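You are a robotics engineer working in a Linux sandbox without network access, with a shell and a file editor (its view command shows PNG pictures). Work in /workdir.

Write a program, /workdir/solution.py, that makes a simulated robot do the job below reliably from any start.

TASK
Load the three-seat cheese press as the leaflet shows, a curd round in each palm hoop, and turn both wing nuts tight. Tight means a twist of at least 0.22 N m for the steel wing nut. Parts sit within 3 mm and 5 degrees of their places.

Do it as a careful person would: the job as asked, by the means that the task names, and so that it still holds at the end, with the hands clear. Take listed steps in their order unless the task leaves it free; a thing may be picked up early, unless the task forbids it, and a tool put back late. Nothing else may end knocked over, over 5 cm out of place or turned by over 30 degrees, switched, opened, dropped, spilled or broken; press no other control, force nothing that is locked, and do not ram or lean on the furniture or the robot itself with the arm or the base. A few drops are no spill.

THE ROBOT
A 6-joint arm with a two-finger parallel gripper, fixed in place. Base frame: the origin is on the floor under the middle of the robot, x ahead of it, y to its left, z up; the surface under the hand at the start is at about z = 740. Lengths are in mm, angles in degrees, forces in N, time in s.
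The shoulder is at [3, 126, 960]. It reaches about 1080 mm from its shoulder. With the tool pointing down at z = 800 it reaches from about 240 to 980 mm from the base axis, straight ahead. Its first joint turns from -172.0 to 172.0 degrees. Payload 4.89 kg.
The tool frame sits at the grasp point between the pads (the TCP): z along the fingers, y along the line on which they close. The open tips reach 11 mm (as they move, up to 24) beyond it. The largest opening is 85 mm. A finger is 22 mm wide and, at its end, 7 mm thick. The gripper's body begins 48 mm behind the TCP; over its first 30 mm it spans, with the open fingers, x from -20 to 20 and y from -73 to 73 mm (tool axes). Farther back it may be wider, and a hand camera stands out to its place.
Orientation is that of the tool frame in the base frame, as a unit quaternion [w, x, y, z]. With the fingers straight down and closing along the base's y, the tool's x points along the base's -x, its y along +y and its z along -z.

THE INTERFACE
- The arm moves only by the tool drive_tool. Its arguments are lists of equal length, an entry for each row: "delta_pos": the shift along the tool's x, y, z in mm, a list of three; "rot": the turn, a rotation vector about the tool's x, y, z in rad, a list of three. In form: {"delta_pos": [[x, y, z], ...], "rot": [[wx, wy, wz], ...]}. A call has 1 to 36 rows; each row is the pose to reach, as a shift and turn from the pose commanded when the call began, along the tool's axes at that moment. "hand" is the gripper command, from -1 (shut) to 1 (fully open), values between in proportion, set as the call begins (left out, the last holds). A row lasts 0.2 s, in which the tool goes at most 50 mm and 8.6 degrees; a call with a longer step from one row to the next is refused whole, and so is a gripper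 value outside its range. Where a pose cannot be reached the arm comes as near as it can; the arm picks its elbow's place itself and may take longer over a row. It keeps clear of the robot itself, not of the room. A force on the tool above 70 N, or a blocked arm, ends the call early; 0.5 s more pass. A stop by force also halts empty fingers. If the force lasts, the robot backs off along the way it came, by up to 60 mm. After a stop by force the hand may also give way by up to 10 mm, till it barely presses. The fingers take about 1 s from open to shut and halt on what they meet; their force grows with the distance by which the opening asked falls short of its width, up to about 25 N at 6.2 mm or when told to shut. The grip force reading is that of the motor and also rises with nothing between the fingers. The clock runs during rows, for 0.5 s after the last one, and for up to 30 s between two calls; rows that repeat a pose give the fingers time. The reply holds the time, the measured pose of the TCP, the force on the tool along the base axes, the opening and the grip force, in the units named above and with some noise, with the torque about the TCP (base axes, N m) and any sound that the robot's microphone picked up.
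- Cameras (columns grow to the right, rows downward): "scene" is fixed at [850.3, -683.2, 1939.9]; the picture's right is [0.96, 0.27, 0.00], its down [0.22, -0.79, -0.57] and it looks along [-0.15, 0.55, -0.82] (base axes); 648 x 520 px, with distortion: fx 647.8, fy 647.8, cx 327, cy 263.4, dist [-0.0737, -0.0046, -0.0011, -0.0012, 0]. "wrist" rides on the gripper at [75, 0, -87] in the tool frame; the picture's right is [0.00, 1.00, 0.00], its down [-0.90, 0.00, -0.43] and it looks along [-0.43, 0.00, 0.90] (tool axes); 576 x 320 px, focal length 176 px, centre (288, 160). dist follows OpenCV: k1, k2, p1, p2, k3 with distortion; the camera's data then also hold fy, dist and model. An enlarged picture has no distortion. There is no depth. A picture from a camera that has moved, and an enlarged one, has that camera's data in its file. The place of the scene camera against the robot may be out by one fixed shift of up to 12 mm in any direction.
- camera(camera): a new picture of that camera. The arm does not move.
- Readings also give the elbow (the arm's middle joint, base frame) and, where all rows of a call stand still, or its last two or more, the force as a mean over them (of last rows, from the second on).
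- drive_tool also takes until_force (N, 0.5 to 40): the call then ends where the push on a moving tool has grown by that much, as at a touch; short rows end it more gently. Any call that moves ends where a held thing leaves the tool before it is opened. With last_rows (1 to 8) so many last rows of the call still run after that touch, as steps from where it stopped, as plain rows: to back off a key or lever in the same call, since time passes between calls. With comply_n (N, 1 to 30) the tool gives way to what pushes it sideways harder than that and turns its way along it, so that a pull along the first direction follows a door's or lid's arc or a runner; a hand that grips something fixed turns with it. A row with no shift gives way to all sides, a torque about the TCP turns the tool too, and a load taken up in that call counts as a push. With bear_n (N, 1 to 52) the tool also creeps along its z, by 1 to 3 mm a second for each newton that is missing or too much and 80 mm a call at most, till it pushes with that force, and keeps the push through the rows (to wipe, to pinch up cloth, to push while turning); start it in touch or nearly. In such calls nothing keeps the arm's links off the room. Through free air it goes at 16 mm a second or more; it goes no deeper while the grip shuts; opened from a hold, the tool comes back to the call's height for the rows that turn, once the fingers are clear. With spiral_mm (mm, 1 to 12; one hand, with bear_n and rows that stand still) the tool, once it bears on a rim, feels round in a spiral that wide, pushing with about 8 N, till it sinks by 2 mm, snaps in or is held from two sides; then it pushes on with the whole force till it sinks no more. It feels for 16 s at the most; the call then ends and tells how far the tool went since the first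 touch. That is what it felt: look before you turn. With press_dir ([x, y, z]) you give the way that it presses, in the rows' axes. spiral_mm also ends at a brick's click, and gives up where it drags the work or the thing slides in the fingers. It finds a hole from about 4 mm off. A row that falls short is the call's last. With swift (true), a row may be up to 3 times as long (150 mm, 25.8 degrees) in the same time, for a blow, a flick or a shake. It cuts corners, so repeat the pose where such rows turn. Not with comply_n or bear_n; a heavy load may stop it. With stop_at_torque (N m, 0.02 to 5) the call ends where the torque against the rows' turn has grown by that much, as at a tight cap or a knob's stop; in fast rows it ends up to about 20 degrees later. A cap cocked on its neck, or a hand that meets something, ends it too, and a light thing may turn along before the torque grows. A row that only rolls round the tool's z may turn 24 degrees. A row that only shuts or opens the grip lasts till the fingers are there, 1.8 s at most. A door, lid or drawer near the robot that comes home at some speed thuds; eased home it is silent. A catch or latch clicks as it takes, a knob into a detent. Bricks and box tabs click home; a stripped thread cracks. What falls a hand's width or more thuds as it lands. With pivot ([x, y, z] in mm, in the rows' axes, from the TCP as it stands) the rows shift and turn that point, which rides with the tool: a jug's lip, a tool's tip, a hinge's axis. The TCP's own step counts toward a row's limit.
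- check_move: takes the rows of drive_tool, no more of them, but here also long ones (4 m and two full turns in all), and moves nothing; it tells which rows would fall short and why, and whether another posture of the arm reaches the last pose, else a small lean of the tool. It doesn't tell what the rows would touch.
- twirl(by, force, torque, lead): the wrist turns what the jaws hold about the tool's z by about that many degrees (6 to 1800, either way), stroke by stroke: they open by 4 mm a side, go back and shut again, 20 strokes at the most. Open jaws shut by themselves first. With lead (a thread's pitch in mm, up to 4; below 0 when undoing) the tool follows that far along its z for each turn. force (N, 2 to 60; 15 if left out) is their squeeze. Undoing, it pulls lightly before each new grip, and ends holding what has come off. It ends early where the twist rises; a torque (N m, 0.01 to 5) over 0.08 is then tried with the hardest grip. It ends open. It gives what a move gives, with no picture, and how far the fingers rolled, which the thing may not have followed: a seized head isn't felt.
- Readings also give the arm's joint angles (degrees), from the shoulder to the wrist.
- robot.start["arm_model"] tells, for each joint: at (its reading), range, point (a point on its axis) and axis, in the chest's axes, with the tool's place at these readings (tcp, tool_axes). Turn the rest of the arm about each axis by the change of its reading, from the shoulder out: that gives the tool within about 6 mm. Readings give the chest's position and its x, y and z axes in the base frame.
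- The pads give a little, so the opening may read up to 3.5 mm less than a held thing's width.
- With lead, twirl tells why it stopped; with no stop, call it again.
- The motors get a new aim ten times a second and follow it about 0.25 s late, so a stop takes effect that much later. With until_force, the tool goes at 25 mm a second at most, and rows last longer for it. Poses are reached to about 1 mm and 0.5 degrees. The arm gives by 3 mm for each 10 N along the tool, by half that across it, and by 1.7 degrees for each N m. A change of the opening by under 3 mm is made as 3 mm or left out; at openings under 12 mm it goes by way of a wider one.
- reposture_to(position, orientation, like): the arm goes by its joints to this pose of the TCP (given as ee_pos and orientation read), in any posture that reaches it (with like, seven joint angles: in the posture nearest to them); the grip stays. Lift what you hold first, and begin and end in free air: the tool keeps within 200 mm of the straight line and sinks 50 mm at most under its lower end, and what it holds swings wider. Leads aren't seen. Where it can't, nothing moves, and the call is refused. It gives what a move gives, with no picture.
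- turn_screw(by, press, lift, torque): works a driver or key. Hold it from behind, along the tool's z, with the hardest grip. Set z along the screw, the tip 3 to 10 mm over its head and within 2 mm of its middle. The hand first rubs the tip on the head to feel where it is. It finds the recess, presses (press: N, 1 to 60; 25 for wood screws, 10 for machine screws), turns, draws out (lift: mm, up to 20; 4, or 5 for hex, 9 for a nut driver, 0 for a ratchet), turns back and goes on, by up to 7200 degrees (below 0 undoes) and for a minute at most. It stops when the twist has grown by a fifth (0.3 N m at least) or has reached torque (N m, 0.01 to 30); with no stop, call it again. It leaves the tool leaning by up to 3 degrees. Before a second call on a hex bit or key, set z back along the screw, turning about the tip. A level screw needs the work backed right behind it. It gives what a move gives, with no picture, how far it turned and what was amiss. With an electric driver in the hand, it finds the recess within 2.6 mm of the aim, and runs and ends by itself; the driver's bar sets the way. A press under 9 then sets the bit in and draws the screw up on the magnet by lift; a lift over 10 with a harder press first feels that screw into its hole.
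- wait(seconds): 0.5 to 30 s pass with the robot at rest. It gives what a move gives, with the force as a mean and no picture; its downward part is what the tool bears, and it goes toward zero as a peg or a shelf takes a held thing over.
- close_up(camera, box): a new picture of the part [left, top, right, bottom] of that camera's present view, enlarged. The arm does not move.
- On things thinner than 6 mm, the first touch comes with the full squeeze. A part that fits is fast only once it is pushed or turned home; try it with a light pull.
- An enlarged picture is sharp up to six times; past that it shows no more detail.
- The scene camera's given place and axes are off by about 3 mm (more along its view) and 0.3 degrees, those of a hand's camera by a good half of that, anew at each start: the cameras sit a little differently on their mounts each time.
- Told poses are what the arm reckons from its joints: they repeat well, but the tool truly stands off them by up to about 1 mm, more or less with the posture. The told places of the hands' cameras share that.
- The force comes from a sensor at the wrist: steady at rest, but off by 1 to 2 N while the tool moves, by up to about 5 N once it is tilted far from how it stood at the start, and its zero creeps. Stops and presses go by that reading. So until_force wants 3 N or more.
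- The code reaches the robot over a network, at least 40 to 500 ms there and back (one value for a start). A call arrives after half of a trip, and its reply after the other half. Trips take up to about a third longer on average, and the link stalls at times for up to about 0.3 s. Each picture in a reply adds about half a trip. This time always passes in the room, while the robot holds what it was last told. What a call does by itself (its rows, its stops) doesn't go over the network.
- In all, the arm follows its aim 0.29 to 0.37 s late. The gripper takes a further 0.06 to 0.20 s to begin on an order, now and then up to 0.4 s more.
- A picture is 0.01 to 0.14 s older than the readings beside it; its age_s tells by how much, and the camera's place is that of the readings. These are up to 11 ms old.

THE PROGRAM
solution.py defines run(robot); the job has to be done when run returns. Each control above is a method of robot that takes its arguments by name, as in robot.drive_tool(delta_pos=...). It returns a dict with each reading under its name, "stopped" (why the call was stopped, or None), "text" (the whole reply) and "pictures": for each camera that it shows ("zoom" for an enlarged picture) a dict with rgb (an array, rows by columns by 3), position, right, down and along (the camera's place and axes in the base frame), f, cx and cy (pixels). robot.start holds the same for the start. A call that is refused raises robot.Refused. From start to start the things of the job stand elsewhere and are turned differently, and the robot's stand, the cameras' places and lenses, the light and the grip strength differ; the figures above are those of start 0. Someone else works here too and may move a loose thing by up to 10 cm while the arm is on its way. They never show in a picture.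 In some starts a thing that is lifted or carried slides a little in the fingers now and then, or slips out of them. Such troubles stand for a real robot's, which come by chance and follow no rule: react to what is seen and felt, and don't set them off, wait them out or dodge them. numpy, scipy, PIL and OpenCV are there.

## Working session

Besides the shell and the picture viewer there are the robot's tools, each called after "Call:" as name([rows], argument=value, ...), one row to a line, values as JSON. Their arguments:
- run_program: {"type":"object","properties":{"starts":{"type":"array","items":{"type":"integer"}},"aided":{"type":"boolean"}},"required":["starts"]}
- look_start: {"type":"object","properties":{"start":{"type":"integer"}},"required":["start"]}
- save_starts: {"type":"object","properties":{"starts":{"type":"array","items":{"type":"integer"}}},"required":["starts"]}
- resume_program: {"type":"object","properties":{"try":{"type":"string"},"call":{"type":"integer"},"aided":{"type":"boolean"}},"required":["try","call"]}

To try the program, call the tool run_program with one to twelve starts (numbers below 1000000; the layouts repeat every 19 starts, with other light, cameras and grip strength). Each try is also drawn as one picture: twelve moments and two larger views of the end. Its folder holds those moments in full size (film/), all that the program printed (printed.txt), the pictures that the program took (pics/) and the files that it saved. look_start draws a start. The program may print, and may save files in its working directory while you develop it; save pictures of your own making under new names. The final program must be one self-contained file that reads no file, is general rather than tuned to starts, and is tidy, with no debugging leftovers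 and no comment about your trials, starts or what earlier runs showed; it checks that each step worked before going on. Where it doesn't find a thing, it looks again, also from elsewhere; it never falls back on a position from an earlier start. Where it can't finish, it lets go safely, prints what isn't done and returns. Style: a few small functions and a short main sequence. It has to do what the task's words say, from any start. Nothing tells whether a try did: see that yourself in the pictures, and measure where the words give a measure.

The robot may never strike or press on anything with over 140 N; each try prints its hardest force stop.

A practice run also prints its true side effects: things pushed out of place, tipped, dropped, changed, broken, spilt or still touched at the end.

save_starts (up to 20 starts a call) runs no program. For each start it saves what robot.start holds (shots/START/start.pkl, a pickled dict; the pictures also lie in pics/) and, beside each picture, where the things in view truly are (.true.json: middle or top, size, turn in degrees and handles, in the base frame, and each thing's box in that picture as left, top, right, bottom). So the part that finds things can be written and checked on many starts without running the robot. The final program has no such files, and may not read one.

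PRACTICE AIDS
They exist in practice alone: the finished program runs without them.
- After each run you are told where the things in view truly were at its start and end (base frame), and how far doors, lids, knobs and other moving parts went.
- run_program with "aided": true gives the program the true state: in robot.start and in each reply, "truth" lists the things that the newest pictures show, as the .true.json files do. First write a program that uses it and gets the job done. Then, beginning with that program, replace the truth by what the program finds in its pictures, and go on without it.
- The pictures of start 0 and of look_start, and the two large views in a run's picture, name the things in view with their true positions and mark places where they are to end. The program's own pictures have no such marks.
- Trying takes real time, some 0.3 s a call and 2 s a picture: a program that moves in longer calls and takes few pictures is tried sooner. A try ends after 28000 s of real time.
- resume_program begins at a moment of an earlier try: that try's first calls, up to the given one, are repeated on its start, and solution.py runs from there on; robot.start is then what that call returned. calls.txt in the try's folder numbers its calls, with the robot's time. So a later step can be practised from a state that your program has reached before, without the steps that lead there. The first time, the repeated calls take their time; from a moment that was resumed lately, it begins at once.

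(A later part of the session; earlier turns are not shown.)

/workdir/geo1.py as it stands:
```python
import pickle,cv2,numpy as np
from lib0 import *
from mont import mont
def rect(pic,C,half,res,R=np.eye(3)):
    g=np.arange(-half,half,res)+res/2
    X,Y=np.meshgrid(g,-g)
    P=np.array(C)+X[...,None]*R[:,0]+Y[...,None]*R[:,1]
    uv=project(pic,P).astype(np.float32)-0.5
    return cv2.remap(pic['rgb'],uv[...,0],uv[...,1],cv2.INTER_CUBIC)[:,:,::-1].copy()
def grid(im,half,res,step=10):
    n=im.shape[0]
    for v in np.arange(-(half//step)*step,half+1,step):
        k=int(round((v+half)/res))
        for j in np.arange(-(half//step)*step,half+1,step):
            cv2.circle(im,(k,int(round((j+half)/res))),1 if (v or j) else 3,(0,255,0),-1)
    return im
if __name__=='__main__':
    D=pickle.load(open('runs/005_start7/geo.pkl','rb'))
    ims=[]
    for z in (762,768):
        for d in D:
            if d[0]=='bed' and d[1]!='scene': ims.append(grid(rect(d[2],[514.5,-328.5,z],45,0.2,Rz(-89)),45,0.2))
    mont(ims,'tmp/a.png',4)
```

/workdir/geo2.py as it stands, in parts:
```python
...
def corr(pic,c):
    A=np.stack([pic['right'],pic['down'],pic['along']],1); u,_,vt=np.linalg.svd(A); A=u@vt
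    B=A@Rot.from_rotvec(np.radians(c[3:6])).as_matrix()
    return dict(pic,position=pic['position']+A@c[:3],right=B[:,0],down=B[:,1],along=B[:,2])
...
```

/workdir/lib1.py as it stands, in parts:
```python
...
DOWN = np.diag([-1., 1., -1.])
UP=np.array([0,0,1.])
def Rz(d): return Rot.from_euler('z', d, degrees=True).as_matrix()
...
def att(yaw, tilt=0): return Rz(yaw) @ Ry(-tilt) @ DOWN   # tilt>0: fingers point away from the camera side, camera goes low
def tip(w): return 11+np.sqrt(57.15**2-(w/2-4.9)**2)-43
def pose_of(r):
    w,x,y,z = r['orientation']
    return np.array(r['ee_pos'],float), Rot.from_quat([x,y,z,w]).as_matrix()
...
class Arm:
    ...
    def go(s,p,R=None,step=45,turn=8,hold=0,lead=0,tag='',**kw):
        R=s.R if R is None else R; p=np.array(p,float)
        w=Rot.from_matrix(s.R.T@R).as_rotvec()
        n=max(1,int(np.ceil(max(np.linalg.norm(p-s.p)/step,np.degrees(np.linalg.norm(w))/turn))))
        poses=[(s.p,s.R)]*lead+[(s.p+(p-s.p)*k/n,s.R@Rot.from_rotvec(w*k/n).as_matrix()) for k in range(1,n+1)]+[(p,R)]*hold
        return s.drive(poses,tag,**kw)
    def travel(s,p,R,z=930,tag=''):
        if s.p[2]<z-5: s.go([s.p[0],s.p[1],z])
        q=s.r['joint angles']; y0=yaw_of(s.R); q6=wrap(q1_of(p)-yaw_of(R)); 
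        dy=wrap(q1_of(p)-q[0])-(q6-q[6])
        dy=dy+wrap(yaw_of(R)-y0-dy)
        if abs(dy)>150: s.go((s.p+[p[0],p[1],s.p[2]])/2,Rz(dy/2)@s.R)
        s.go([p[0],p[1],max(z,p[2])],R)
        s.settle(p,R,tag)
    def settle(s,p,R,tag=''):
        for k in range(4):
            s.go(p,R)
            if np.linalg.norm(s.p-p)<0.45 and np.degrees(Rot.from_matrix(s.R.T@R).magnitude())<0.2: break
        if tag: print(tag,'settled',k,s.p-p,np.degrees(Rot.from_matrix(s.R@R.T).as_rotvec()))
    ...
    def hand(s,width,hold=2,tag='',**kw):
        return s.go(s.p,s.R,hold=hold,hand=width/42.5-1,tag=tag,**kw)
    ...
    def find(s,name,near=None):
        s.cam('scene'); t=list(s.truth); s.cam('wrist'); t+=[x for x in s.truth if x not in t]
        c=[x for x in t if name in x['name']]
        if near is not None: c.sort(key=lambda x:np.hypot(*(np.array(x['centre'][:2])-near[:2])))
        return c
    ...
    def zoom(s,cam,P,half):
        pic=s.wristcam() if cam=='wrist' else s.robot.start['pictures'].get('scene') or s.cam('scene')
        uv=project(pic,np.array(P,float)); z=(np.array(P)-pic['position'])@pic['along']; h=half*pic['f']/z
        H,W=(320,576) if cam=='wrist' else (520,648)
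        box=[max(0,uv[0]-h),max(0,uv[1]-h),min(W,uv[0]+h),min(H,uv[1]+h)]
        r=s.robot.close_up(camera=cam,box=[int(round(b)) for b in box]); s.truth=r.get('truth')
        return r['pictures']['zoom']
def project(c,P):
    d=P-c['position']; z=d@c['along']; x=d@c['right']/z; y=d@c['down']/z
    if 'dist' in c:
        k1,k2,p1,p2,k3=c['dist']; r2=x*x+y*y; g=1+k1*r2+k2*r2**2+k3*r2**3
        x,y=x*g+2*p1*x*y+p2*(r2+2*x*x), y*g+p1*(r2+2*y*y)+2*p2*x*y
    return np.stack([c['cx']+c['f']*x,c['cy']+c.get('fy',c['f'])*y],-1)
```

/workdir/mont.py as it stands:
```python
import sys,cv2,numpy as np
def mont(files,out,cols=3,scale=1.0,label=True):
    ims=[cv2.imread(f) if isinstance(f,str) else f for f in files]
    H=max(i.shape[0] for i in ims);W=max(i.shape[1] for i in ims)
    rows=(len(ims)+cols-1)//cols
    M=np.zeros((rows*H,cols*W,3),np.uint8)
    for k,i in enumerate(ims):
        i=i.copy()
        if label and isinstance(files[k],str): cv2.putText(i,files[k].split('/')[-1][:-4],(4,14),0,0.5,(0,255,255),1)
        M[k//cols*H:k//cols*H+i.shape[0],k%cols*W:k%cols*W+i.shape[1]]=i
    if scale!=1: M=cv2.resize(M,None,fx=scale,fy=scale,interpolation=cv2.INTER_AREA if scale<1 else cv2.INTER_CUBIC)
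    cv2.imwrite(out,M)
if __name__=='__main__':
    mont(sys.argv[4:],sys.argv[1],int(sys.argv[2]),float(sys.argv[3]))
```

View /workdir/tmp/a.png

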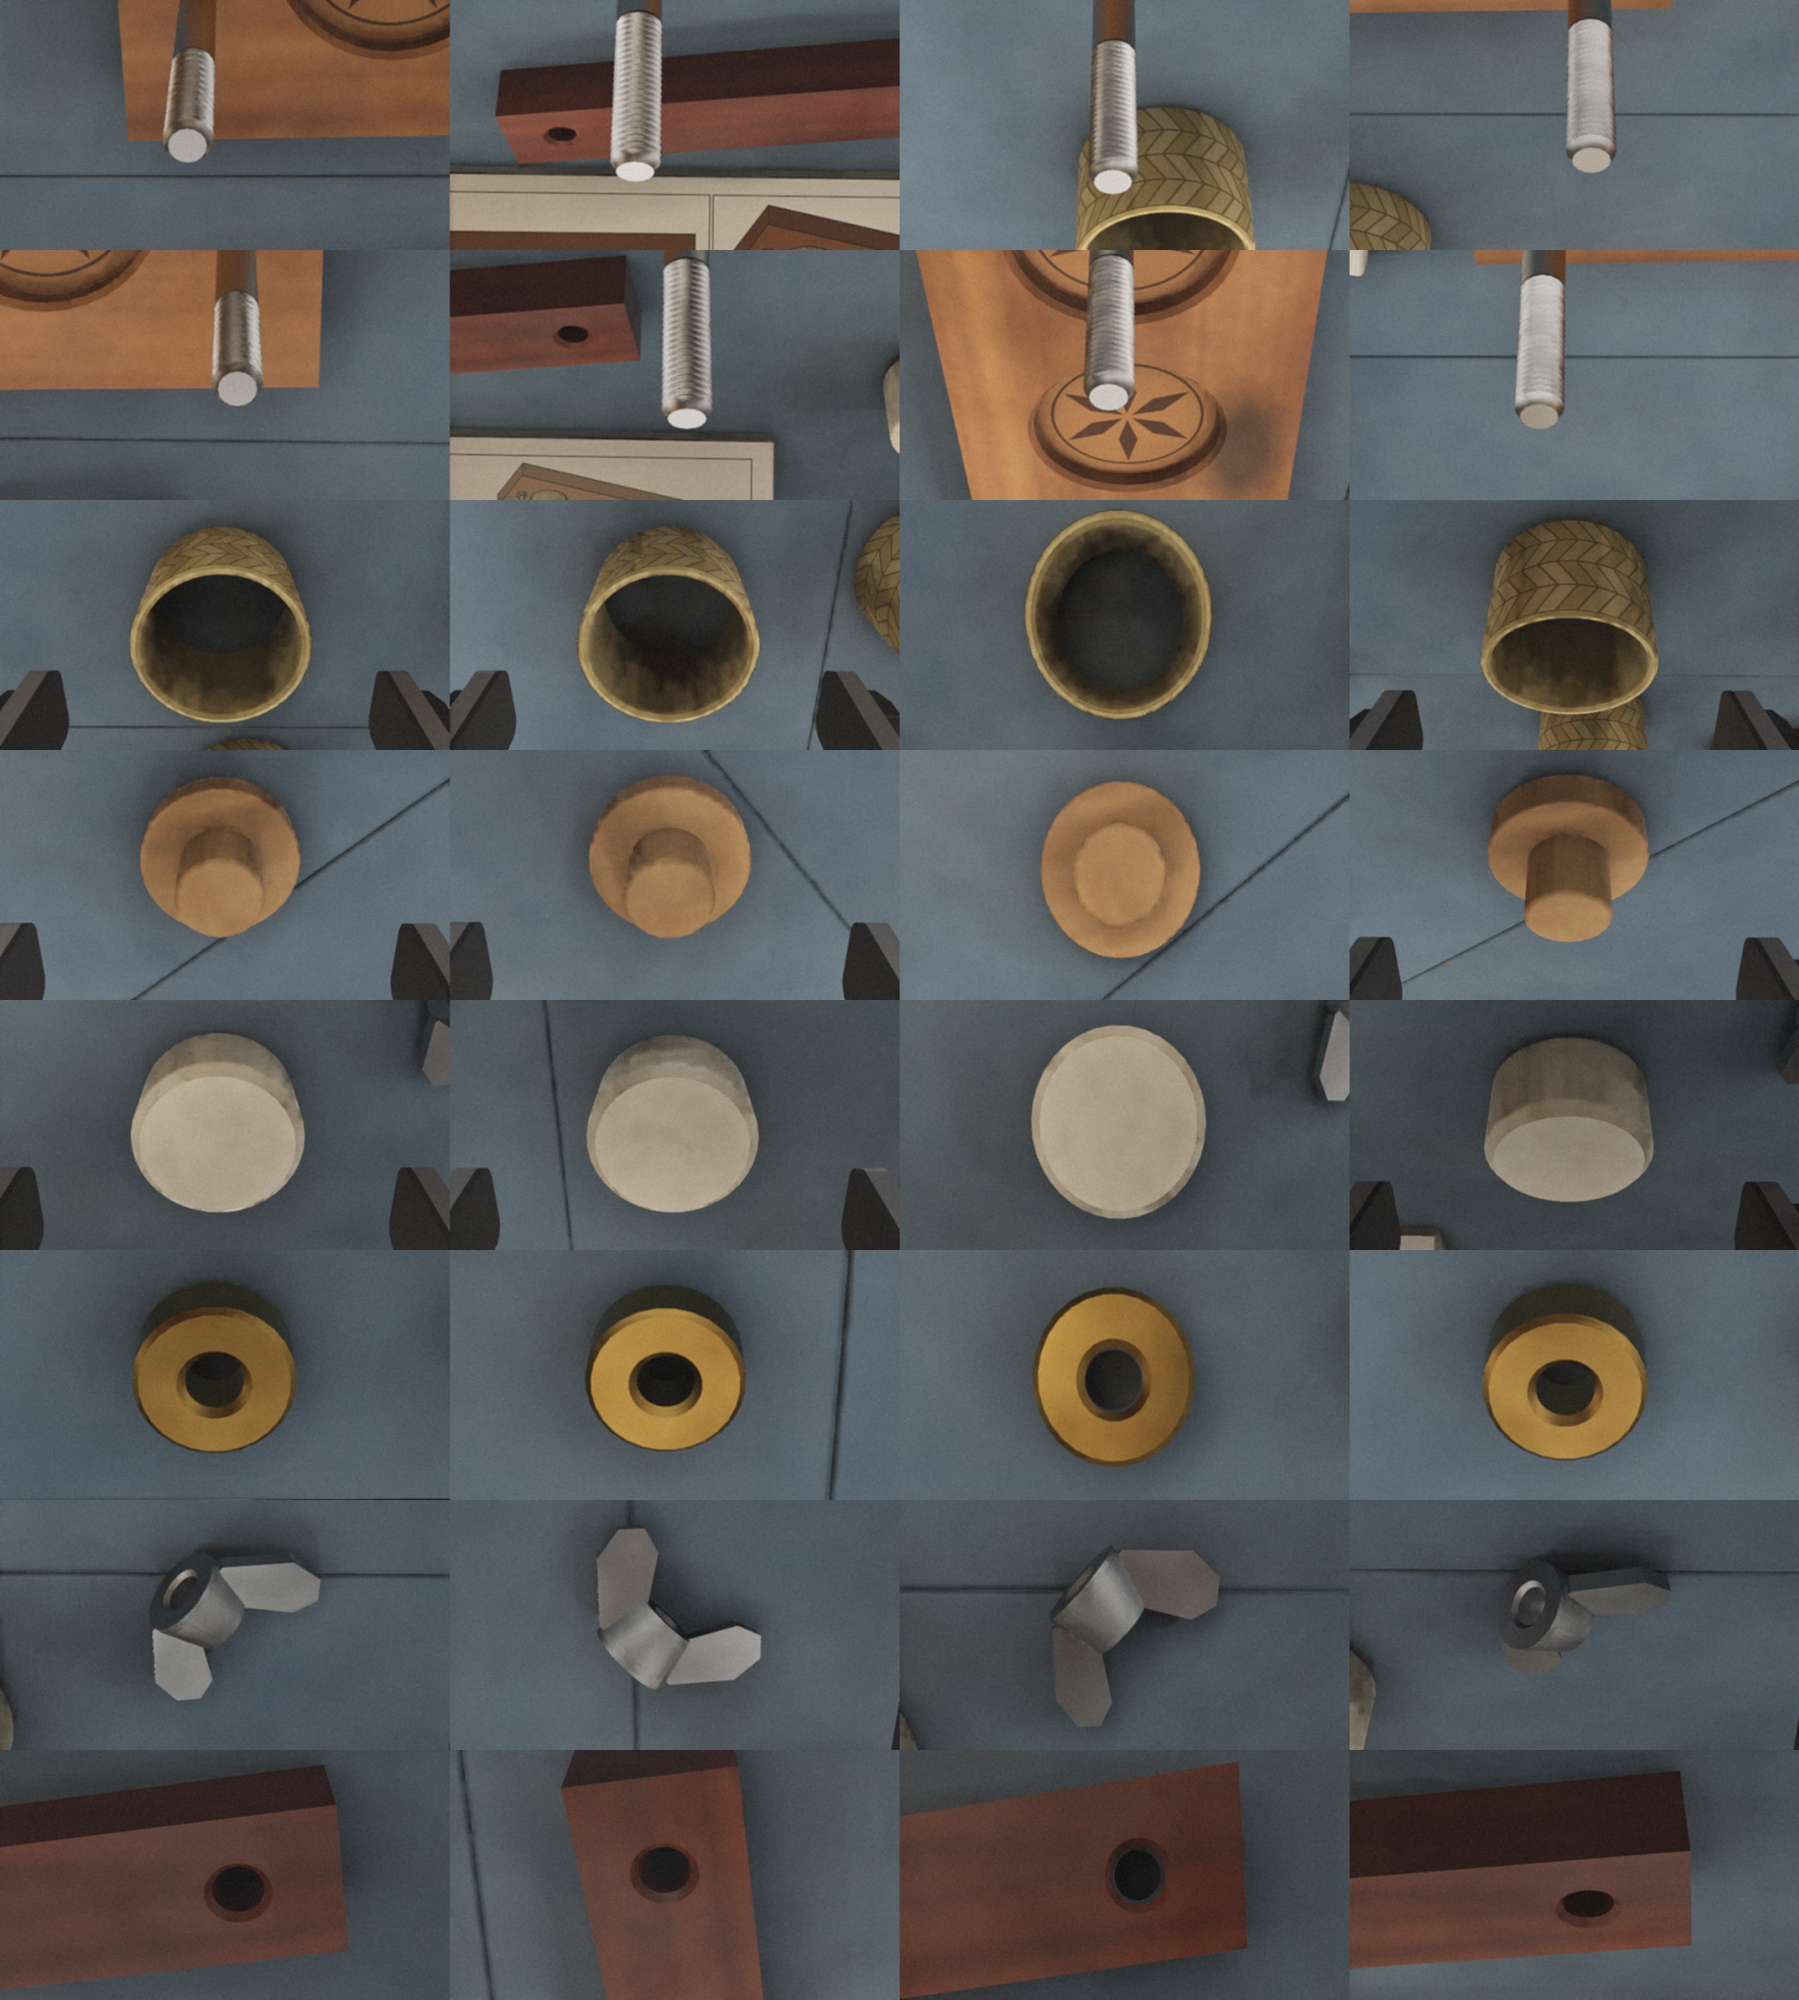

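```bash
cd /workdir && cat > geo3.py <<'EOF'
from geo2 import *
x=np.load('tmp/cal7.npy')
def views(n,s=None): return [corr(d[2],x[9:]) for d in D if d[0]==n and (s is None or d[1]==s)]
def grads(v):
    I=cv2.GaussianBlur(np.log(v['rgb'].astype(np.float32)+20),(0,0),1.0)
    return cv2.Sobel(I,cv2.CV_32F,1,0)/8,cv2.Sobel(I,cv2.CV_32F,0,1)/8
a=np.radians(np.arange(0,360,4.)); U=np.stack([np.cos(a),np.sin(a),0*a],1); T=np.cross(UP,U)
def sc(V,G,c,r,z):
    s=0
    for v,(gx,gy) in zip(V,G):
        P=np.r_[c[:2],z]+r*U; uv=project(v,P); t=project(v,P+.1*T)-uv; t/=np.linalg.norm(t,axis=1)[:,None]
        q=(uv-.5).astype(np.float32)[None]
        g=cv2.remap(gx,q[...,0],q[...,1],1)[0]*t[:,1:]-cv2.remap(gy,q[...,0],q[...,1],1)[0]*t[:,:1]
        s+=np.sqrt(np.linalg.norm(g,axis=1)).mean()
    return s
from scipy.optimize import minimize
from scipy.ndimage import maximum_filter
for name,sel,r0,z0,rr,zz in (('hoop',None,29,784,(24,31),(738,787)),('follower',None,25.5,751,(9,27),(738,779)),('curd',None,22.5,770,(20,27),(738,773)),('collar',None,12,752,(3,14.5),(738,754)),('beam',None,5,759,(3,9),(738,762)),('stud',1,3,869,(2,6),(830,872)),('stud',-1,3,869,(2,6),(830,872)),('bed',None,32,770,(28,35),(758,774))):
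    V=views(name,sel); G=[grads(v) for v in V]
    t=[d[1] for d in D if d[0]==name][-1]
    if name=='stud': c=x[:3]+Rz(x[3])@[130*sel,0,0]
    elif name=='bed': c=x[:3]
    else: c=np.array(t['centre'])-(Rz(t['yaw'])@[130,0,0] if name=='beam' else 0)
    if name!='bed':
        best=max((sc(V,G,c[:2]+[i,j],r0,z0),i,j) for i in np.arange(-3,3.1,.4) for j in np.arange(-3,3.1,.4))
        o=minimize(lambda p:-sc(V,G,p[:2],p[2],p[3]),[c[0]+best[1],c[1]+best[2],r0,z0],method='Nelder-Mead',options=dict(initial_simplex=np.array([c[0]+best[1],c[1]+best[2],r0,z0])+np.vstack([np.zeros(4),np.eye(4)*.3]))).x
        print(name,'centre',o,'from',c); c=o
    R=np.arange(*rr,.15); Z=np.arange(*zz,.3)
    S=np.array([[sc(V,G,c,r,z) for r in R] for z in Z])
    pk=np.argwhere((S==maximum_filter(S,5))); pk=sorted(pk,key=lambda k:-S[tuple(k)])[:8]
    print('   ',[(round(float(R[j]),2),round(float(Z[i]-740),1),round(float(S[i,j]),2)) for i,j in pk])
print(x[:4])
V=views('nut'); t=[d[1] for d in D if d[0]=='nut'][-1]; print(t)
EOF
python3 geo3.py
```

```text
hoop centre [ 531.76 -604.05   28.99  784.95] from [ 532. -604.  762.]
    [(26.25, 43.6, 1.77), (28.95, 45.1, 1.62), (29.55, 44.2, 1.61), (27.3, 46.3, 1.46), (27.45, 45.4, 1.45), (25.8, 46.9, 1.15), (30.75, 37.9, 1.14), (28.5, 40.9, 1.11)]
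follower centre [ 360.77 -699.13   25.62  754.65] from [ 361. -699.  758.]
    [(25.65, 14.5, 1.41), (12.6, 36.7, 1.07), (26.85, 7.6, 0.95), (24.3, 22.3, 0.79), (24.15, 23.2, 0.79), (23.4, 27.7, 0.78), (24.0, 24.1, 0.78), (23.55, 26.5, 0.78)]
curd centre [641.62 -93.23  22.56 769.86] from [639. -93. 755.]
    [(22.55, 29.8, 1.03), (25.7, 24.4, 0.92), (24.2, 28.6, 0.83), (25.25, 27.7, 0.83), (26.9, 27.1, 0.78), (20.45, 31.3, 0.7), (25.85, 0.4, 0.68), (25.85, 15.1, 0.67)]
collar centre [359.98 -94.16  12.94 751.84] from [360. -94. 746.]
    [(5.85, 13.3, 1.76), (12.0, 13.3, 1.72), (12.9, 11.8, 1.69), (4.65, 11.8, 1.68), (12.3, 10.3, 1.19), (12.9, 1.9, 1.12), (6.0, 9.1, 1.08), (13.65, 4.3, 0.96)]
beam centre [ 642.   -233.67    4.96  759.74] from [ 641.91 -234.27  750.  ]
    [(4.95, 19.6, 1.61), (6.6, 21.1, 1.28), (4.95, 4.6, 0.85), (5.1, 1.0, 0.85), (5.25, -2.0, 0.81), (6.75, 16.6, 0.78), (4.8, 13.3, 0.77), (5.4, 12.7, 0.77)]
stud centre [ 516.19 -458.11    3.03  870.62] from [ 516.35 -458.26  762.09]
    [(3.05, 130.5, 1.95), (4.1, 101.4, 1.5), (4.25, 114.0, 1.1), (4.25, 116.7, 1.09), (4.1, 125.1, 1.09), (4.1, 117.6, 1.08), (4.25, 111.6, 1.08), (4.1, 115.2, 1.08)]
stud centre [ 511.74 -198.14    3.1   868.92] from [ 510.6  -198.32  762.09]
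    [(3.05, 130.5, 1.27), (4.1, 102.6, 1.09), (4.25, 100.8, 1.06), (3.05, 129.0, 1.01), (3.95, 126.9, 0.99), (3.05, 101.1, 0.98), (2.75, 100.2, 0.97), (4.1, 124.8, 0.96)]
    [(31.9, 29.1, 3.68), (30.4, 26.4, 3.66), (28.45, 24.3, 3.46), (28.0, 27.6, 3.3), (28.0, 33.3, 3.06)]
[ 513.47 -328.29  762.09  -88.73]
{'name': 'steel wing nut', 'centre': [608.0, -16.0, 747.0], 'size': [46.0, 20.0, 25.0], 'yaw': 135.0, 'tilt': 103, 'foot_top_z': [735.0, 760.0]}
```

```bash
cd /workdir && cat > geo4.py <<'EOF'
from geo2 import *
x=np.load('tmp/cal7.npy')
V=[corr(d[2],x[9:]) for d in D if d[0]=='nut']
h=Rz(45)@[1,0,0]; ax=h*np.cos(np.radians(13))-UP*np.sin(np.radians(13)); sp=Rz(-45)@[1,0,0]; n=np.cross(sp,ax)
R=np.stack([sp,ax,n],1); print(R)
C=np.array([608,-16,747+1.2])
ims=[]
for off in (2,):
  for v in V:
    im=rect(v,C+n*off,30,0.07,R); im=cv2.convertScaleAbs(im,alpha=1.6); ims.append(grid(im,30,0.07,5))
mont(ims,'tmp/a.png',2)
EOF
python3 geo4.py
```

```text
[[ 0.71  0.69  0.16]
 [-0.71  0.69  0.16]
 [ 0.   -0.22  0.97]]
```

View /workdir/tmp/a.png

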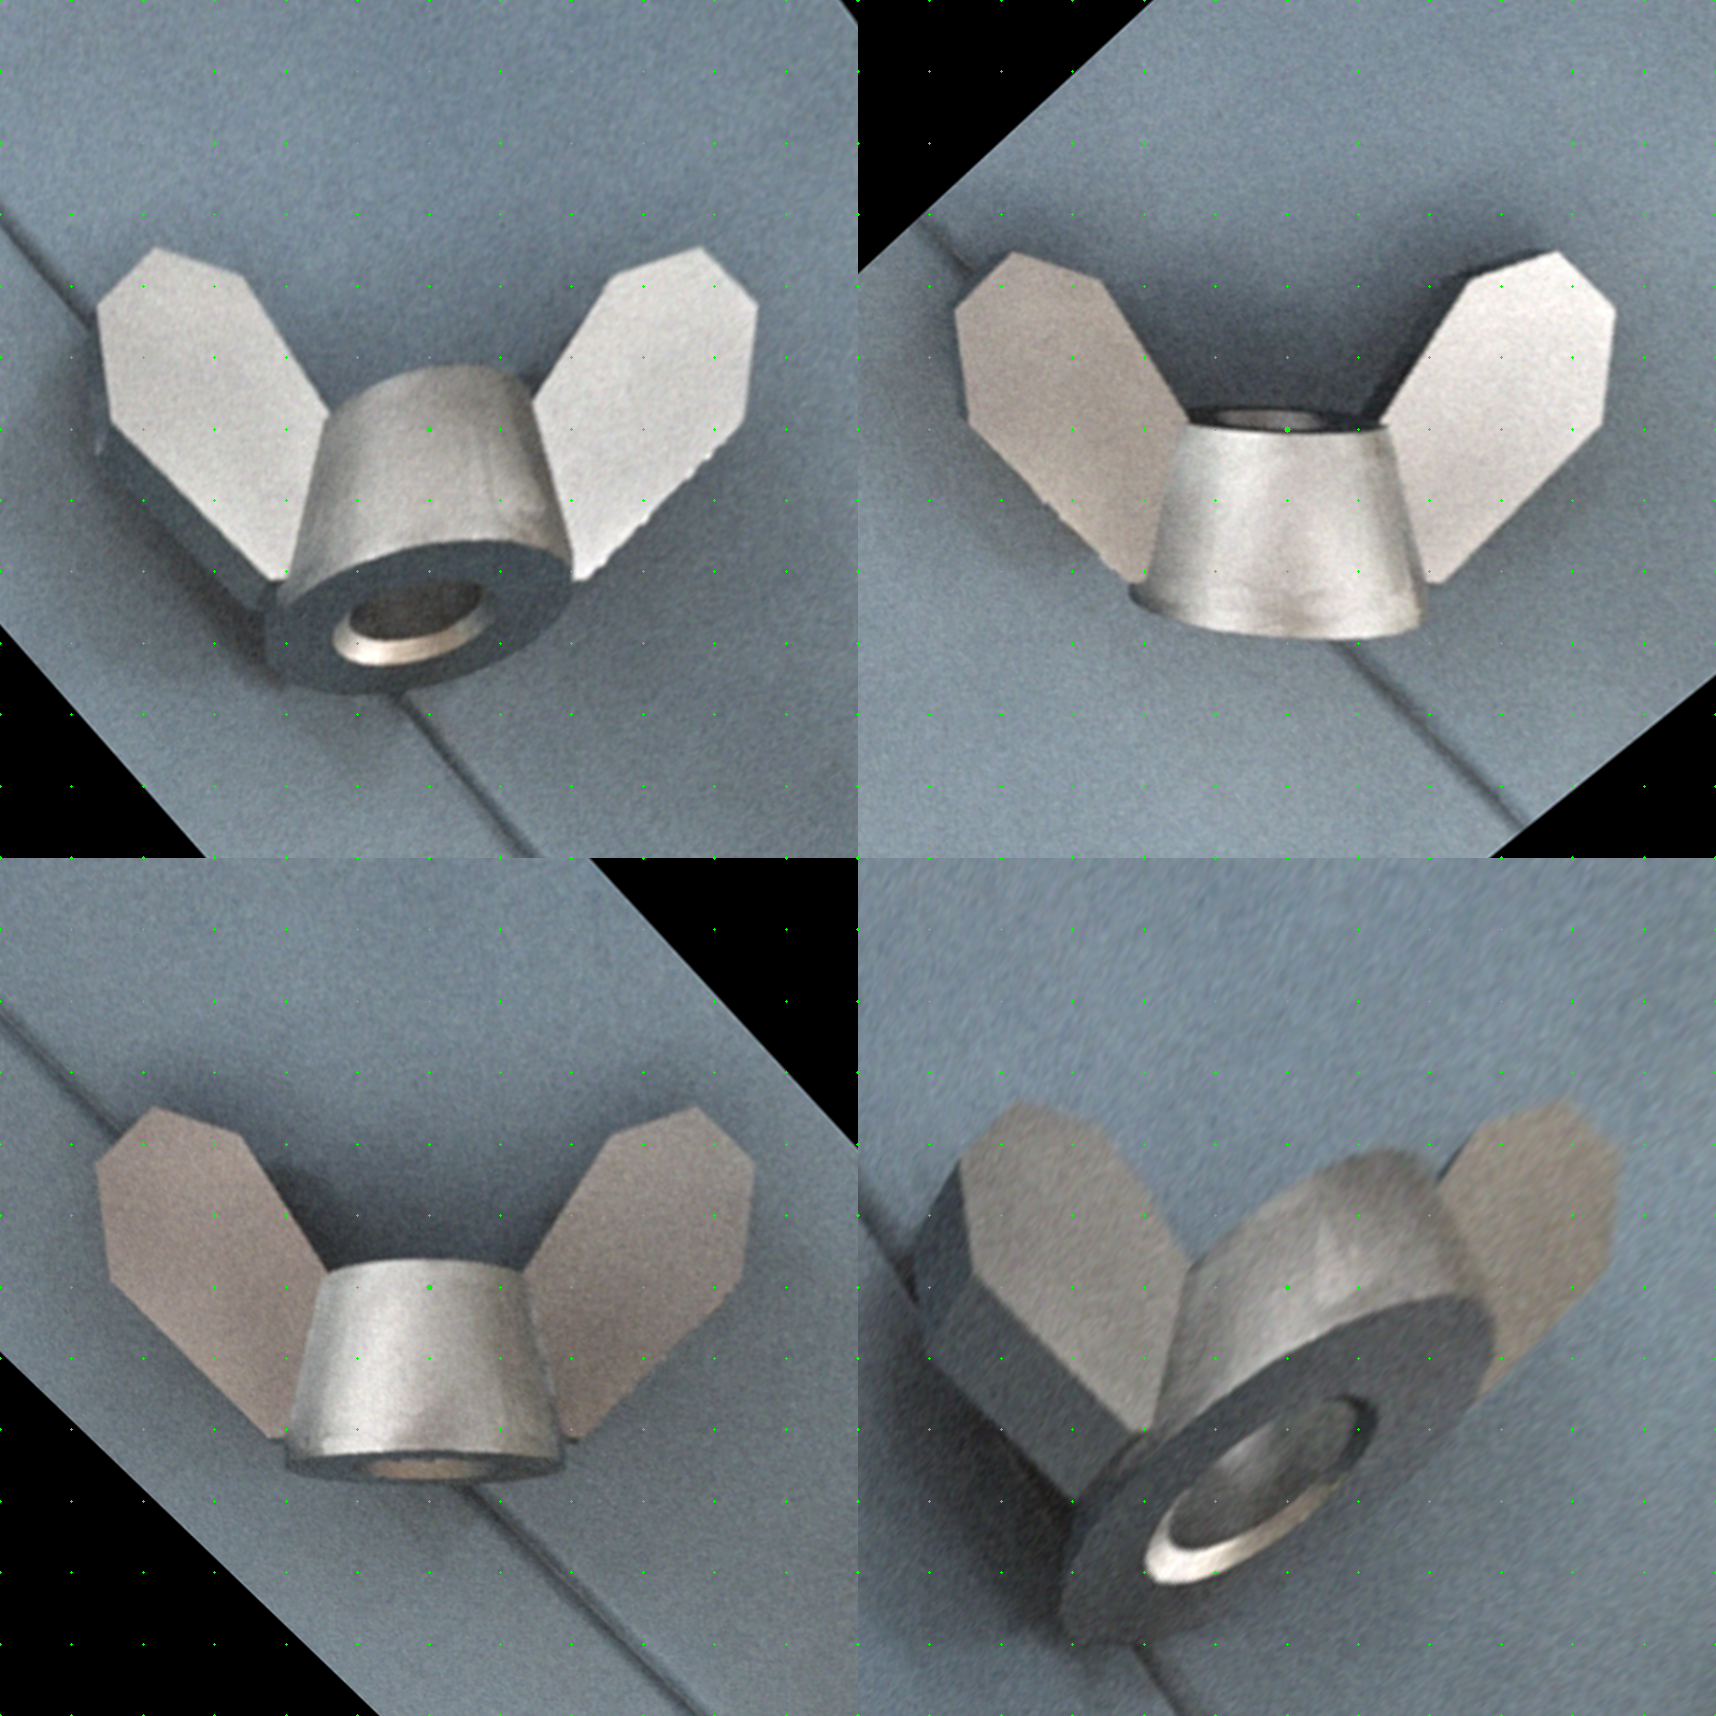

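```bash
cd /workdir && cat > e4.py <<'EOF'
def run(robot):
    a=Arm(robot)
    a.travel([560,-150,930],att(0))
    p0=a.p.copy(); cum=np.zeros(3)
    for d in ([5,0,0],[-1,0,0],[-.5,0,0],[-.5,0,0],[-.5,0,0],[.5,0,0],[.5,0,0],[.5,0,0],[.5,0,0],[0,5,0],[0,-.5,0],[0,-.5,0],[0,-.5,0],[0,-.5,0],[0,-.5,0],[0,0,-20],[0,0,-20],[0,0,20],[0,0,20],[0,0,-20],[0,0,-20]):
        cum+=d; r=robot.drive_tool(delta_pos=[(DOWN@d).tolist()],rot=[[0,0,0]]); print(d,np.array(r['ee_pos'])-p0-cum, r['joint angles'])
    a.r=r; a.p,a.R=pose_of(r)
    # curd
    for k in range(2):
        t=a.find('curd',np.array([691,-95]))[0]; P=np.array(t['centre'])
        a.travel([P[0],P[1],820],att(0),z=900 if k==0 else 820)
    a.hand(64)
    for w in (51,50,49,48,47):
        t=a.find('curd',P)[0]; P=np.array(t['centre']); print(t)
        a.settle(np.r_[P[:2],770-14+tip(50)],att(0))
        a.hand(w,hold=5,tag=f'curd {w}')
        a.go(a.p+[0,0,10],step=5,hold=2,tag='lift')
        print(a.find('curd',P)[0]['centre']); a.zoom('wrist',a.p+[0,0,-10],45)
        a.go(a.p-[0,0,10],step=5)
        a.hand(64)
    a.go(a.p+[0,0,80])
    # nut
    for k in range(2):
        t=a.find('nut',np.array([608,-16]))[0]; P=np.array(t['centre'])
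        a.travel([P[0],P[1],830],att(0),z=900 if k==0 else 830)
    print(t)
    hd=t['yaw']-90; h=Rz(hd)@[1,0,0]; pin=P+7*h; pin[2]=745.2
    a.hand(58)
    R=att(hd,-45)
    corner=np.array([-11,0,tip(46)])
    T=np.r_[pin[:2],741.2]-R@corner
    a.go(T+[0,0,40],R); a.settle(T+[0,0,8],R); a.go(T,R,step=2,until_force=3,tag='down')
    a.zoom('wrist',P,35); a.zoom('scene',P+[0,0,40],130)
    a.hand(0,hold=6,tag='pinch'); a.zoom('wrist',P,35)
    a.go(a.p+[0,0,50],tag='lift'); print(a.find('nut',P)[0]); a.zoom('wrist',P+[0,0,50],35)
    R2=att(hd,45); g=R.T@(pin-T)
    T2=np.r_[pin[:2],740+21.7]-R2@g
    a.go(T2+[0,0,50],R2,tag='rot'); a.go(T2+[0,0,6],R2); print(a.find('nut',P)[0]); a.zoom('scene',P+[0,0,40],130)
    a.go(T2-[0,0,4],R2,step=1,until_force=3,tag='set'); print(a.find('nut',P)[0]); a.zoom('wrist',P+[0,0,10],35)
    a.hand(60,hold=4,tag='open'); print(a.find('nut',P)[0]); a.zoom('wrist',P+[0,0,10],35)
    a.go(a.p+[0,0,60]); a.go(np.r_[P[:2],830],att(hd)); print(a.find('nut',P)[0]); a.zoom('wrist',P+[0,0,10],35)
EOF
cat lib1.py e4.py > solution.py
```

```text
(no output)
```

Call:
run_program(starts=[7], aided=true)

```text
start 7: the program ran to its end; ended at 152 s after 150 calls; force stops 0; side effects: none; picture: runs/007_start7/film.png
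truly, at the start (base frame, mm): three-seat press bed middle [514.0, -328.0, 805.0], turned -89.0 degrees; plaited palm hoop middle [325.0, -369.0, 762.0], turned 128.0 degrees; fresh curd round middle [493.0, -30.0, 765.0], turned -149.0 degrees; beech follower middle [361.0, -699.0, 758.0], turned 66.0 degrees; plaited palm hoop middle [636.0, -592.0, 762.0], turned 151.0 degrees; fresh curd round middle [691.0, -95.0, 755.0], turned -6.0 degrees; beech follower middle [565.0, -832.0, 758.0], turned -178.0 degrees; plaited palm hoop middle [532.0, -604.0, 762.0], turned 146.0 degrees; fresh curd round middle [293.0, -42.0, 755.0], turned -94.0 degrees; beech follower middle [583.0, -746.0, 758.0], turned -137.0 degrees; dark press beam middle [660.0, -363.0, 750.0], turned -82.0 degrees; brass collar middle [407.0, -340.0, 746.0], turned 80.0 degrees; brass collar middle [360.0, -94.0, 746.0], turned 161.0 degrees; steel wing nut middle [357.0, -28.0, 747.0], turned -82.0 degrees; steel wing nut middle [608.0, -16.0, 747.0], turned 135.0 degrees; press leaflet middle [829.0, -370.0, 873.0], turned -91.0 degrees
truly, at the end (base frame, mm): three-seat press bed middle [514.0, -328.0, 805.0], turned -89.0 degrees; plaited palm hoop middle [325.0, -369.0, 762.0], turned 128.0 degrees; fresh curd round middle [493.0, -30.0, 765.0], turned -149.0 degrees; beech follower middle [361.0, -699.0, 758.0], turned 66.0 degrees; plaited palm hoop middle [636.0, -592.0, 762.0], turned 151.0 degrees; fresh curd round middle [691.0, -94.0, 755.0], turned -6.0 degrees; beech follower middle [565.0, -832.0, 758.0], turned -178.0 degrees; plaited palm hoop middle [532.0, -604.0, 762.0], turned 146.0 degrees; fresh curd round middle [293.0, -42.0, 755.0], turned -94.0 degrees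; beech follower middle [583.0, -746.0, 758.0], turned -137.0 degrees; dark press beam middle [660.0, -363.0, 750.0], turned -82.0 degrees; brass collar middle [407.0, -340.0, 746.0], turned 80.0 degrees; brass collar middle [360.0, -94.0, 746.0], turned 161.0 degrees; steel wing nut middle [357.0, -28.0, 747.0], turned -82.0 degrees; steel wing nut middle [575.0, -4.0, 747.0], turned 150.0 degrees; white draining board middle [493.0, -45.0, 745.0], turned -101.0 degrees
=[-0.1  0.  -0.1] eR=[ 0.46 -0.34 -0.  ] F=[-0.1, -0.5, 0.2] T=[0.08, 0.0, 0.01] w=49.0 gf=6.6 q6=-20.8  {'mean force': [-0.06, -0.4, 0.17]}
lift t=103.0 p=[690.9 -94.3 786.8] e=[-0.2 -0.1 -0.6] eR=[0. 0. 0.] F=[-0.1, -0.4, -0.9] T=[0.07, -0.01, -0.01] w=49.0 gf=6.5 q6=-20.8  {'mean force': [-0.17, -0.6, -0.81]}
[691.0, -94.0, 764.0]
{'name': 'steel wing nut', 'centre': [608.0, -16.0, 747.0], 'size': [46.0, 20.0, 25.0], 'yaw': 135.0, 'tilt': 103, 'foot_top_z': [735.0, 760.0]}
down t=129.0 p=[620.6  -4.6 768.3] e=[2.05 0.85 3.62] eR=[ 0.07 -0.49 -0.17] F=[0.3, -0.9, -0.8] T=[-0.01, 0.02, -0.15] w=58.5 gf=0.0 q6=-36.7  {'the wrist leant on something, up to 25 N': ''}
pinch t=132.7 p=[618.6  -4.4 765.4] e=[-2.   0.2 -2.9] eR=[0.01 0.21 0.26] F=[0.2, -0.6, -0.3] T=[-0.01, -0.02, -0.11] w=0.0 gf=34.3 q6=-36.8  {'mean force': [0.27, -0.61, -0.35], 'the wrist leant on something, up to 23 N': ''}
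lift t=134.4 p=[618.5  -4.9 814.9] e=[-0.1 -0.5 -0.5] eR=[ 0.07 -0.02 -0.18] F=[0.4, -0.6, -0.7] T=[-0.03, 0.03, -0.14] w=0.0 gf=34.4 q6=-36.8  {'the wrist leant on something, up to 6 N': ''}
{'name': 'steel wing nut', 'centre': [587.0, -14.0, 747.0], 'size': [46.0, 20.0, 25.0], 'yaw': 148.0, 'tilt': 103, 'foot_top_z': [732.0, 763.0]}
rot t=138.6 p=[599.2 -25.2 819.9] e=[ 0.03 -0.37  0.27] eR=[-0.27  0.36  0.12] F=[0.9, -0.1, -0.3] T=[0.05, 0.05, 0.11] w=0.0 gf=34.5 q6=-78.6  
{'name': 'steel wing nut', 'centre': [587.0, -14.0, 747.0], 'size': [46.0, 20.0, 25.0], 'yaw': 148.0, 'tilt': 103, 'foot_top_z': [732.0, 763.0]}
set t=143.0 p=[599.8 -24.8 770.3] e=[0.63 0.03 4.67] eR=[0.26 0.03 0.16] F=[0.7, 0.0, 0.1] T=[0.02, 0.02, 0.08] w=0.0 gf=34.5 q6=-78.7 stopped in row 8: the force on the tool changed by as much as was aske {'stopped in row 8': "the force on the tool changed by as much as was asked; the commanded pose now lies on the row's line, as far along as the tool got"}
{'name': 'steel wing nut', 'centre': [587.0, -14.0, 747.0], 'size': [46.0, 20.0, 25.0], 'yaw': 148.0, 'tilt': 103, 'foot_top_z': [732.0, 763.0]}
open t=146.9 p=[599.6 -24.8 770.5] e=[-0.2  0.   0.2] eR=[-0.28 -0.28 -0.  ] F=[0.4, 0.7, -0.3] T=[-0.06, 0.0, 0.01] w=59.8 gf=0.1 q6=-78.7  {'mean force': [0.56, 0.49, -0.02]}
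{'name': 'steel wing nut', 'centre': [575.0, -4.0, 747.0], 'size': [46.0, 20.0, 25.0], 'yaw': 150.0, 'tilt': 103, 'foot_top_z': [732.0, 763.0]}
{'name': 'steel wing nut', 'centre': [575.0, -4.0, 747.0], 'size': [46.0, 20.0, 25.0], 'yaw': 150.0, 'tilt': 103, 'foot_top_z': [732.0, 763.0]}
```

```bash
cd /workdir; R=$(ls -d runs/* | tail -1); cut -c1-260 $R/printed.txt; tail -3 $R/calls.txt; python3 mont.py tmp/a.png 4 0.75 $(ls $R/pics/*zoom.png | tail -12)
```

```text
[5, 0, 0] [ 0.1 -0.5 -0.4] [-31.3, 10.4, 0.0, 111.4, 121.7, 90.0, -31.3]
[-1, 0, 0] [-0.1 -0.7  0. ] [-31.4, 10.1, 0.0, 111.6, 121.8, 90.0, -31.4]
[-0.5, 0, 0] [ 0.4 -0.6 -0.2] [-31.4, 10.2, 0.0, 111.6, 121.8, 90.0, -31.4]
[-0.5, 0, 0] [-0.5 -0.5  0. ] [-31.5, 10.0, 0.0, 111.8, 121.8, 90.0, -31.4]
[-0.5, 0, 0] [ 0.1 -0.4 -0.2] [-31.5, 10.0, 0.0, 111.7, 121.8, 90.0, -31.4]
[0.5, 0, 0] [-0.4 -0.4 -0.1] [-31.5, 10.0, 0.0, 111.7, 121.8, 90.0, -31.4]
[0.5, 0, 0] [-0.9 -0.4 -0.1] [-31.5, 10.0, 0.0, 111.7, 121.8, 90.0, -31.4]
[0.5, 0, 0] [ 0.2 -0.6 -0.3] [-31.4, 10.2, 0.0, 111.5, 121.7, 90.0, -31.3]
[0.5, 0, 0] [-0.3 -0.6 -0.2] [-31.4, 10.2, 0.0, 111.5, 121.7, 90.0, -31.3]
[0, 5, 0] [ 0.1 -0.5  0.1] [-30.9, 10.0, 0.0, 111.7, 121.8, 90.0, -30.8]
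[0, -0.5, 0] [ 0.1 -0.1  0.1] [-30.9, 10.1, 0.0, 111.7, 121.8, 90.0, -30.8]
[0, -0.5, 0] [ 0.1 -1.  -0.1] [-31.0, 10.1, 0.0, 111.6, 121.7, 90.0, -31.0]
[0, -0.5, 0] [ 0.1 -0.5 -0.1] [-31.0, 10.1, 0.0, 111.6, 121.8, 90.0, -31.0]
[0, -0.5, 0] [ 0.1  0.  -0.1] [-31.0, 10.1, 0.0, 111.6, 121.8, 90.0, -31.0]
[0, -0.5, 0] [-0.5 -0.2  0.1] [-31.1, 10.1, 0.0, 111.7, 121.8, 90.0, -31.1]
[0, 0, -20] [-0.4 -0.2  0.1] [-31.1, 11.7, 0.0, 113.1, 124.8, 90.0, -31.1]
[0, 0, -20] [-0.6 -0.3  0.2] [-31.1, 13.4, 0.0, 114.5, 127.9, 90.0, -31.1]
[0, 0, 20] [-0.4 -0.3  0. ] [-31.1, 11.7, 0.0, 113.2, 124.9, 90.0, -31.1]
[0, 0, 20] [-0.6 -0.5  0.1] [-31.1, 10.1, 0.0, 111.7, 121.8, 90.0, -31.1]
[0, 0, -20] [-0.4 -0.5  0.2] [-31.1, 11.7, 0.0, 113.1, 124.8, 90.0, -31.1]
[0, 0, -20] [-0.4 -0.4  0. ] [-31.1, 13.5, 0.0, 114.5, 127.9, 90.0, -31.1]
{'name': 'fresh curd round', 'centre': [691.0, -95.0, 755.0], 'size': [50.0, 50.0, 30.0], 'yaw': -6.0, 'tilt': 0, 'foot_top_z': [740.0, 770.0]}
curd 51 t=48.5 p=[691.7 -95.4 777.3] e=[ 0.  -0.1  0. ] eR=[0. 0. 0.] F=[0.0, -0.3, -0.7] T=[0.05, 0.01, 0.0] w=51.3 gf=0.1 q6=-20.7  {'mean force': [-0.06, -0.32, -0.41]}
lift t=50.3 p=[691.6 -95.3 787.4] e=[-0.1  0.1  0.1] eR=[0. 0. 0.] F=[0.3, -0.4, -0.2] T=[0.05, 0.07, 0.01] w=51.3 gf=0.0 q6=-20.7  {'mean force': [0.0, -0.59, -0.41]}
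[691.0, -95.0, 755.0]
{'name': 'fresh curd round', 'centre': [691.0, -95.0, 755.0], 'size': [50.0, 50.0, 30.0], 'yaw': -6.0, 'tilt': 0, 'foot_top_z': [740.0, 770.0]}
curd 50 t=61.7 p=[690.3 -95.1 776.9] e=[ 0.  -0.1  0.1] eR=[0. 0. 0.] F=[-0.3, -0.2, -0.1] T=[0.02, -0.04, 0.01] w=50.3 gf=0.1 q6=-20.6  {'mean force': [-0.05, -0.27, -0.18]}
lift t=63.4 p=[690.2 -95.2 787. ] e=[-0.1 -0.1  0.1] eR=[0. 0. 0.] F=[-0.4, -0.4, -0.5] T=[0.07, -0.04, 0.01] w=50.3 gf=0.1 q6=-20.6  {'mean force': [-0.29, -0.46, -0.34]}
[691.0, -95.0, 755.0]
{'name': 'fresh curd round', 'centre': [691.0, -95.0, 755.0], 'size': [50.0, 50.0, 30.0], 'yaw': -6.0, 'tilt': 0, 'foot_top_z': [740.0, 770.0]}
curd 49 t=74.9 p=[690.2 -95.6 777.7] e=[-0.9 -0.7  0.2] eR=[0. 0. 0.] F=[0.1, -0.2, -0.1] T=[0.04, 0.02, 0.02] w=49.3 gf=0.1 q6=-20.8  {'mean force': [0.11, -0.17, 0.0]}
lift t=76.5 p=[690.4 -95.6 788. ] e=[0.2 0.  0.3] eR=[0. 0. 0.] F=[0.1, -0.7, -0.4] T=[0.1, 0.0, -0.01] w=49.3 gf=0.0 q6=-20.8  {'mean force': [-0.15, -0.55, -0.29]}
[691.0, -95.0, 755.0]
{'name': 'fresh curd round', 'centre': [691.0, -95.0, 755.0], 'size': [50.0, 50.0, 30.0], 'yaw': -6.0, 'tilt': 0, 'foot_top_z': [740.0, 770.0]}
curd 48 t=88.1 p=[691.6 -95.  778.1] e=[ 0.1 -0.1  1.3] eR=[0.34 0.23 0.  ] F=[-0.6, -0.2, 0.5] T=[0.08, -0.09, 0.01] w=49.0 gf=2.2 q6=-20.8  {'mean force': [-0.59, -0.1, 0.37]}
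lift t=89.8 p=[691.6 -94.9 787.5] e=[ 0.   0.1 -0.6] eR=[-0.11  0.   -0.  ] F=[-0.3, -0.2, -1.4] T=[0.03, -0.04, -0.01] w=49.0 gf=2.1 q6=-20.8  {'mean force': [-0.43, -0.34, -1.24]}
[691.0, -95.0, 764.0]
{'name': 'fresh curd round', 'centre': [691.0, -95.0, 755.0], 'size': [50.0, 50.0, 30.0], 'yaw': -6.0, 'tilt': 0, 'foot_top_z': [740.0, 770.0]}
curd 47 t=101.3 p=[691.1 -94.2 777.4] e=[-0.1  0.  -0.1] eR=[ 0.46 -0.34 -0.  ] F=[-0.1, -0.5, 0.2] T=[0.08, 0.0, 0.01] w=49.0 gf=6.6 q6=-20.8  {'mean force': [-0.06, -0.4, 0.17]}
lift t=103.0 p=[690.9 -94.3 786.8] e=[-0.2 -0.1 -0.6] eR=[0. 0. 0.] F=[-0.1, -0.4, -0.9] T=[0.07, -0.01, -0.01] w=49.0 gf=6.5 q6=-20.8  {'mean force': [-0.17, -0.6, -0.81]}
[691.0, -94.0, 764.0]
{'name': 'steel wing nut', 'centre': [608.0, -16.0, 747.0], 'size': [46.0, 20.0, 25.0], 'yaw': 135.0, 'tilt': 103, 'foot_top_z': [735.0, 760.0]}
down t=129.0 p=[620.6  -4.6 768.3] e=[2.05 0.85 3.62] eR=[ 0.07 -0.49 -0.17] F=[0.3, -0.9, -0.8] T=[-0.01, 0.02, -0.15] w=58.5 gf=0.0 q6=-36.7  {'the wrist leant on something, up to 25 N': ''}
pinch t=132.7 p=[618.6  -4.4 765.4] e=[-2.   0.2 -2.9] eR=[0.01 0.21 0.26] F=[0.2, -0.6, -0.3] T=[-0.01, -0.02, -0.11] w=0.0 gf=34.3 q6=-36.8  {'mean force': [0.27, -0.61, -0.35], 'the wrist leant on something, up to 23 N': ''}
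lift t=134.4 p=[618.5  -4.9 814.9] e=[-0.1 -0.5 -0.5] eR=[ 0.07 -0.02 -0.18] F=[0.4, -0.6, -0.7] T=[-0.03, 0.03, -0.14] w=0.0 gf=34.4 q6=-36.8  {'the wrist leant on something, up to 6 N': ''}
{'name': 'steel wing nut', 'centre': [587.0, -14.0, 747.0], 'size': [46.0, 20.0, 25.0], 'yaw': 148.0, 'tilt': 103, 'foot_top_z': [732.0, 763.0]}
rot t=138.6 p=[599.2 -25.2 819.9] e=[ 0.03 -0.37  0.27] eR=[-0.27  0.36  0.12] F=[0.9, -0.1, -0.3] T=[0.05, 0.05, 0.11] w=0.0 gf=34.5 q6=-78.6  
{'name': 'steel wing nut', 'centre': [587.0, -14.0, 747.0], 'size': [46.0, 20.0, 25.0], 'yaw': 148.0, 'tilt': 103, 'foot_top_z': [732.0, 763.0]}
set t=143.0 p=[599.8 -24.8 770.3] e=[0.63 0.03 4.67] eR=[0.26 0.03 0.16] F=[0.7, 0.0, 0.1] T=[0.02, 0.02, 0.08] w=0.0 gf=34.5 q6=-78.7 stopped in row 8: the force on the tool changed by as much as was aske {'stopped in row 8': "the force on the tool changed by
{'name': 'steel wing nut', 'centre': [587.0, -14.0, 747.0], 'size': [46.0, 20.0, 25.0], 'yaw': 148.0, 'tilt': 103, 'foot_top_z': [732.0, 763.0]}
open t=146.9 p=[599.6 -24.8 770.5] e=[-0.2  0.   0.2] eR=[-0.28 -0.28 -0.  ] F=[0.4, 0.7, -0.3] T=[-0.06, 0.0, 0.01] w=59.8 gf=0.1 q6=-78.7  {'mean force': [0.56, 0.49, -0.02]}
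{'name': 'steel wing nut', 'centre': [575.0, -4.0, 747.0], 'size': [46.0, 20.0, 25.0], 'yaw': 150.0, 'tilt': 103, 'foot_top_z': [732.0, 763.0]}
{'name': 'steel wing nut', 'centre': [575.0, -4.0, 747.0], 'size': [46.0, 20.0, 25.0], 'yaw': 150.0, 'tilt': 103, 'foot_top_z': [732.0, 763.0]}
148 151.5 s camera
149 151.8 s camera
150 152.2 s close_up
```

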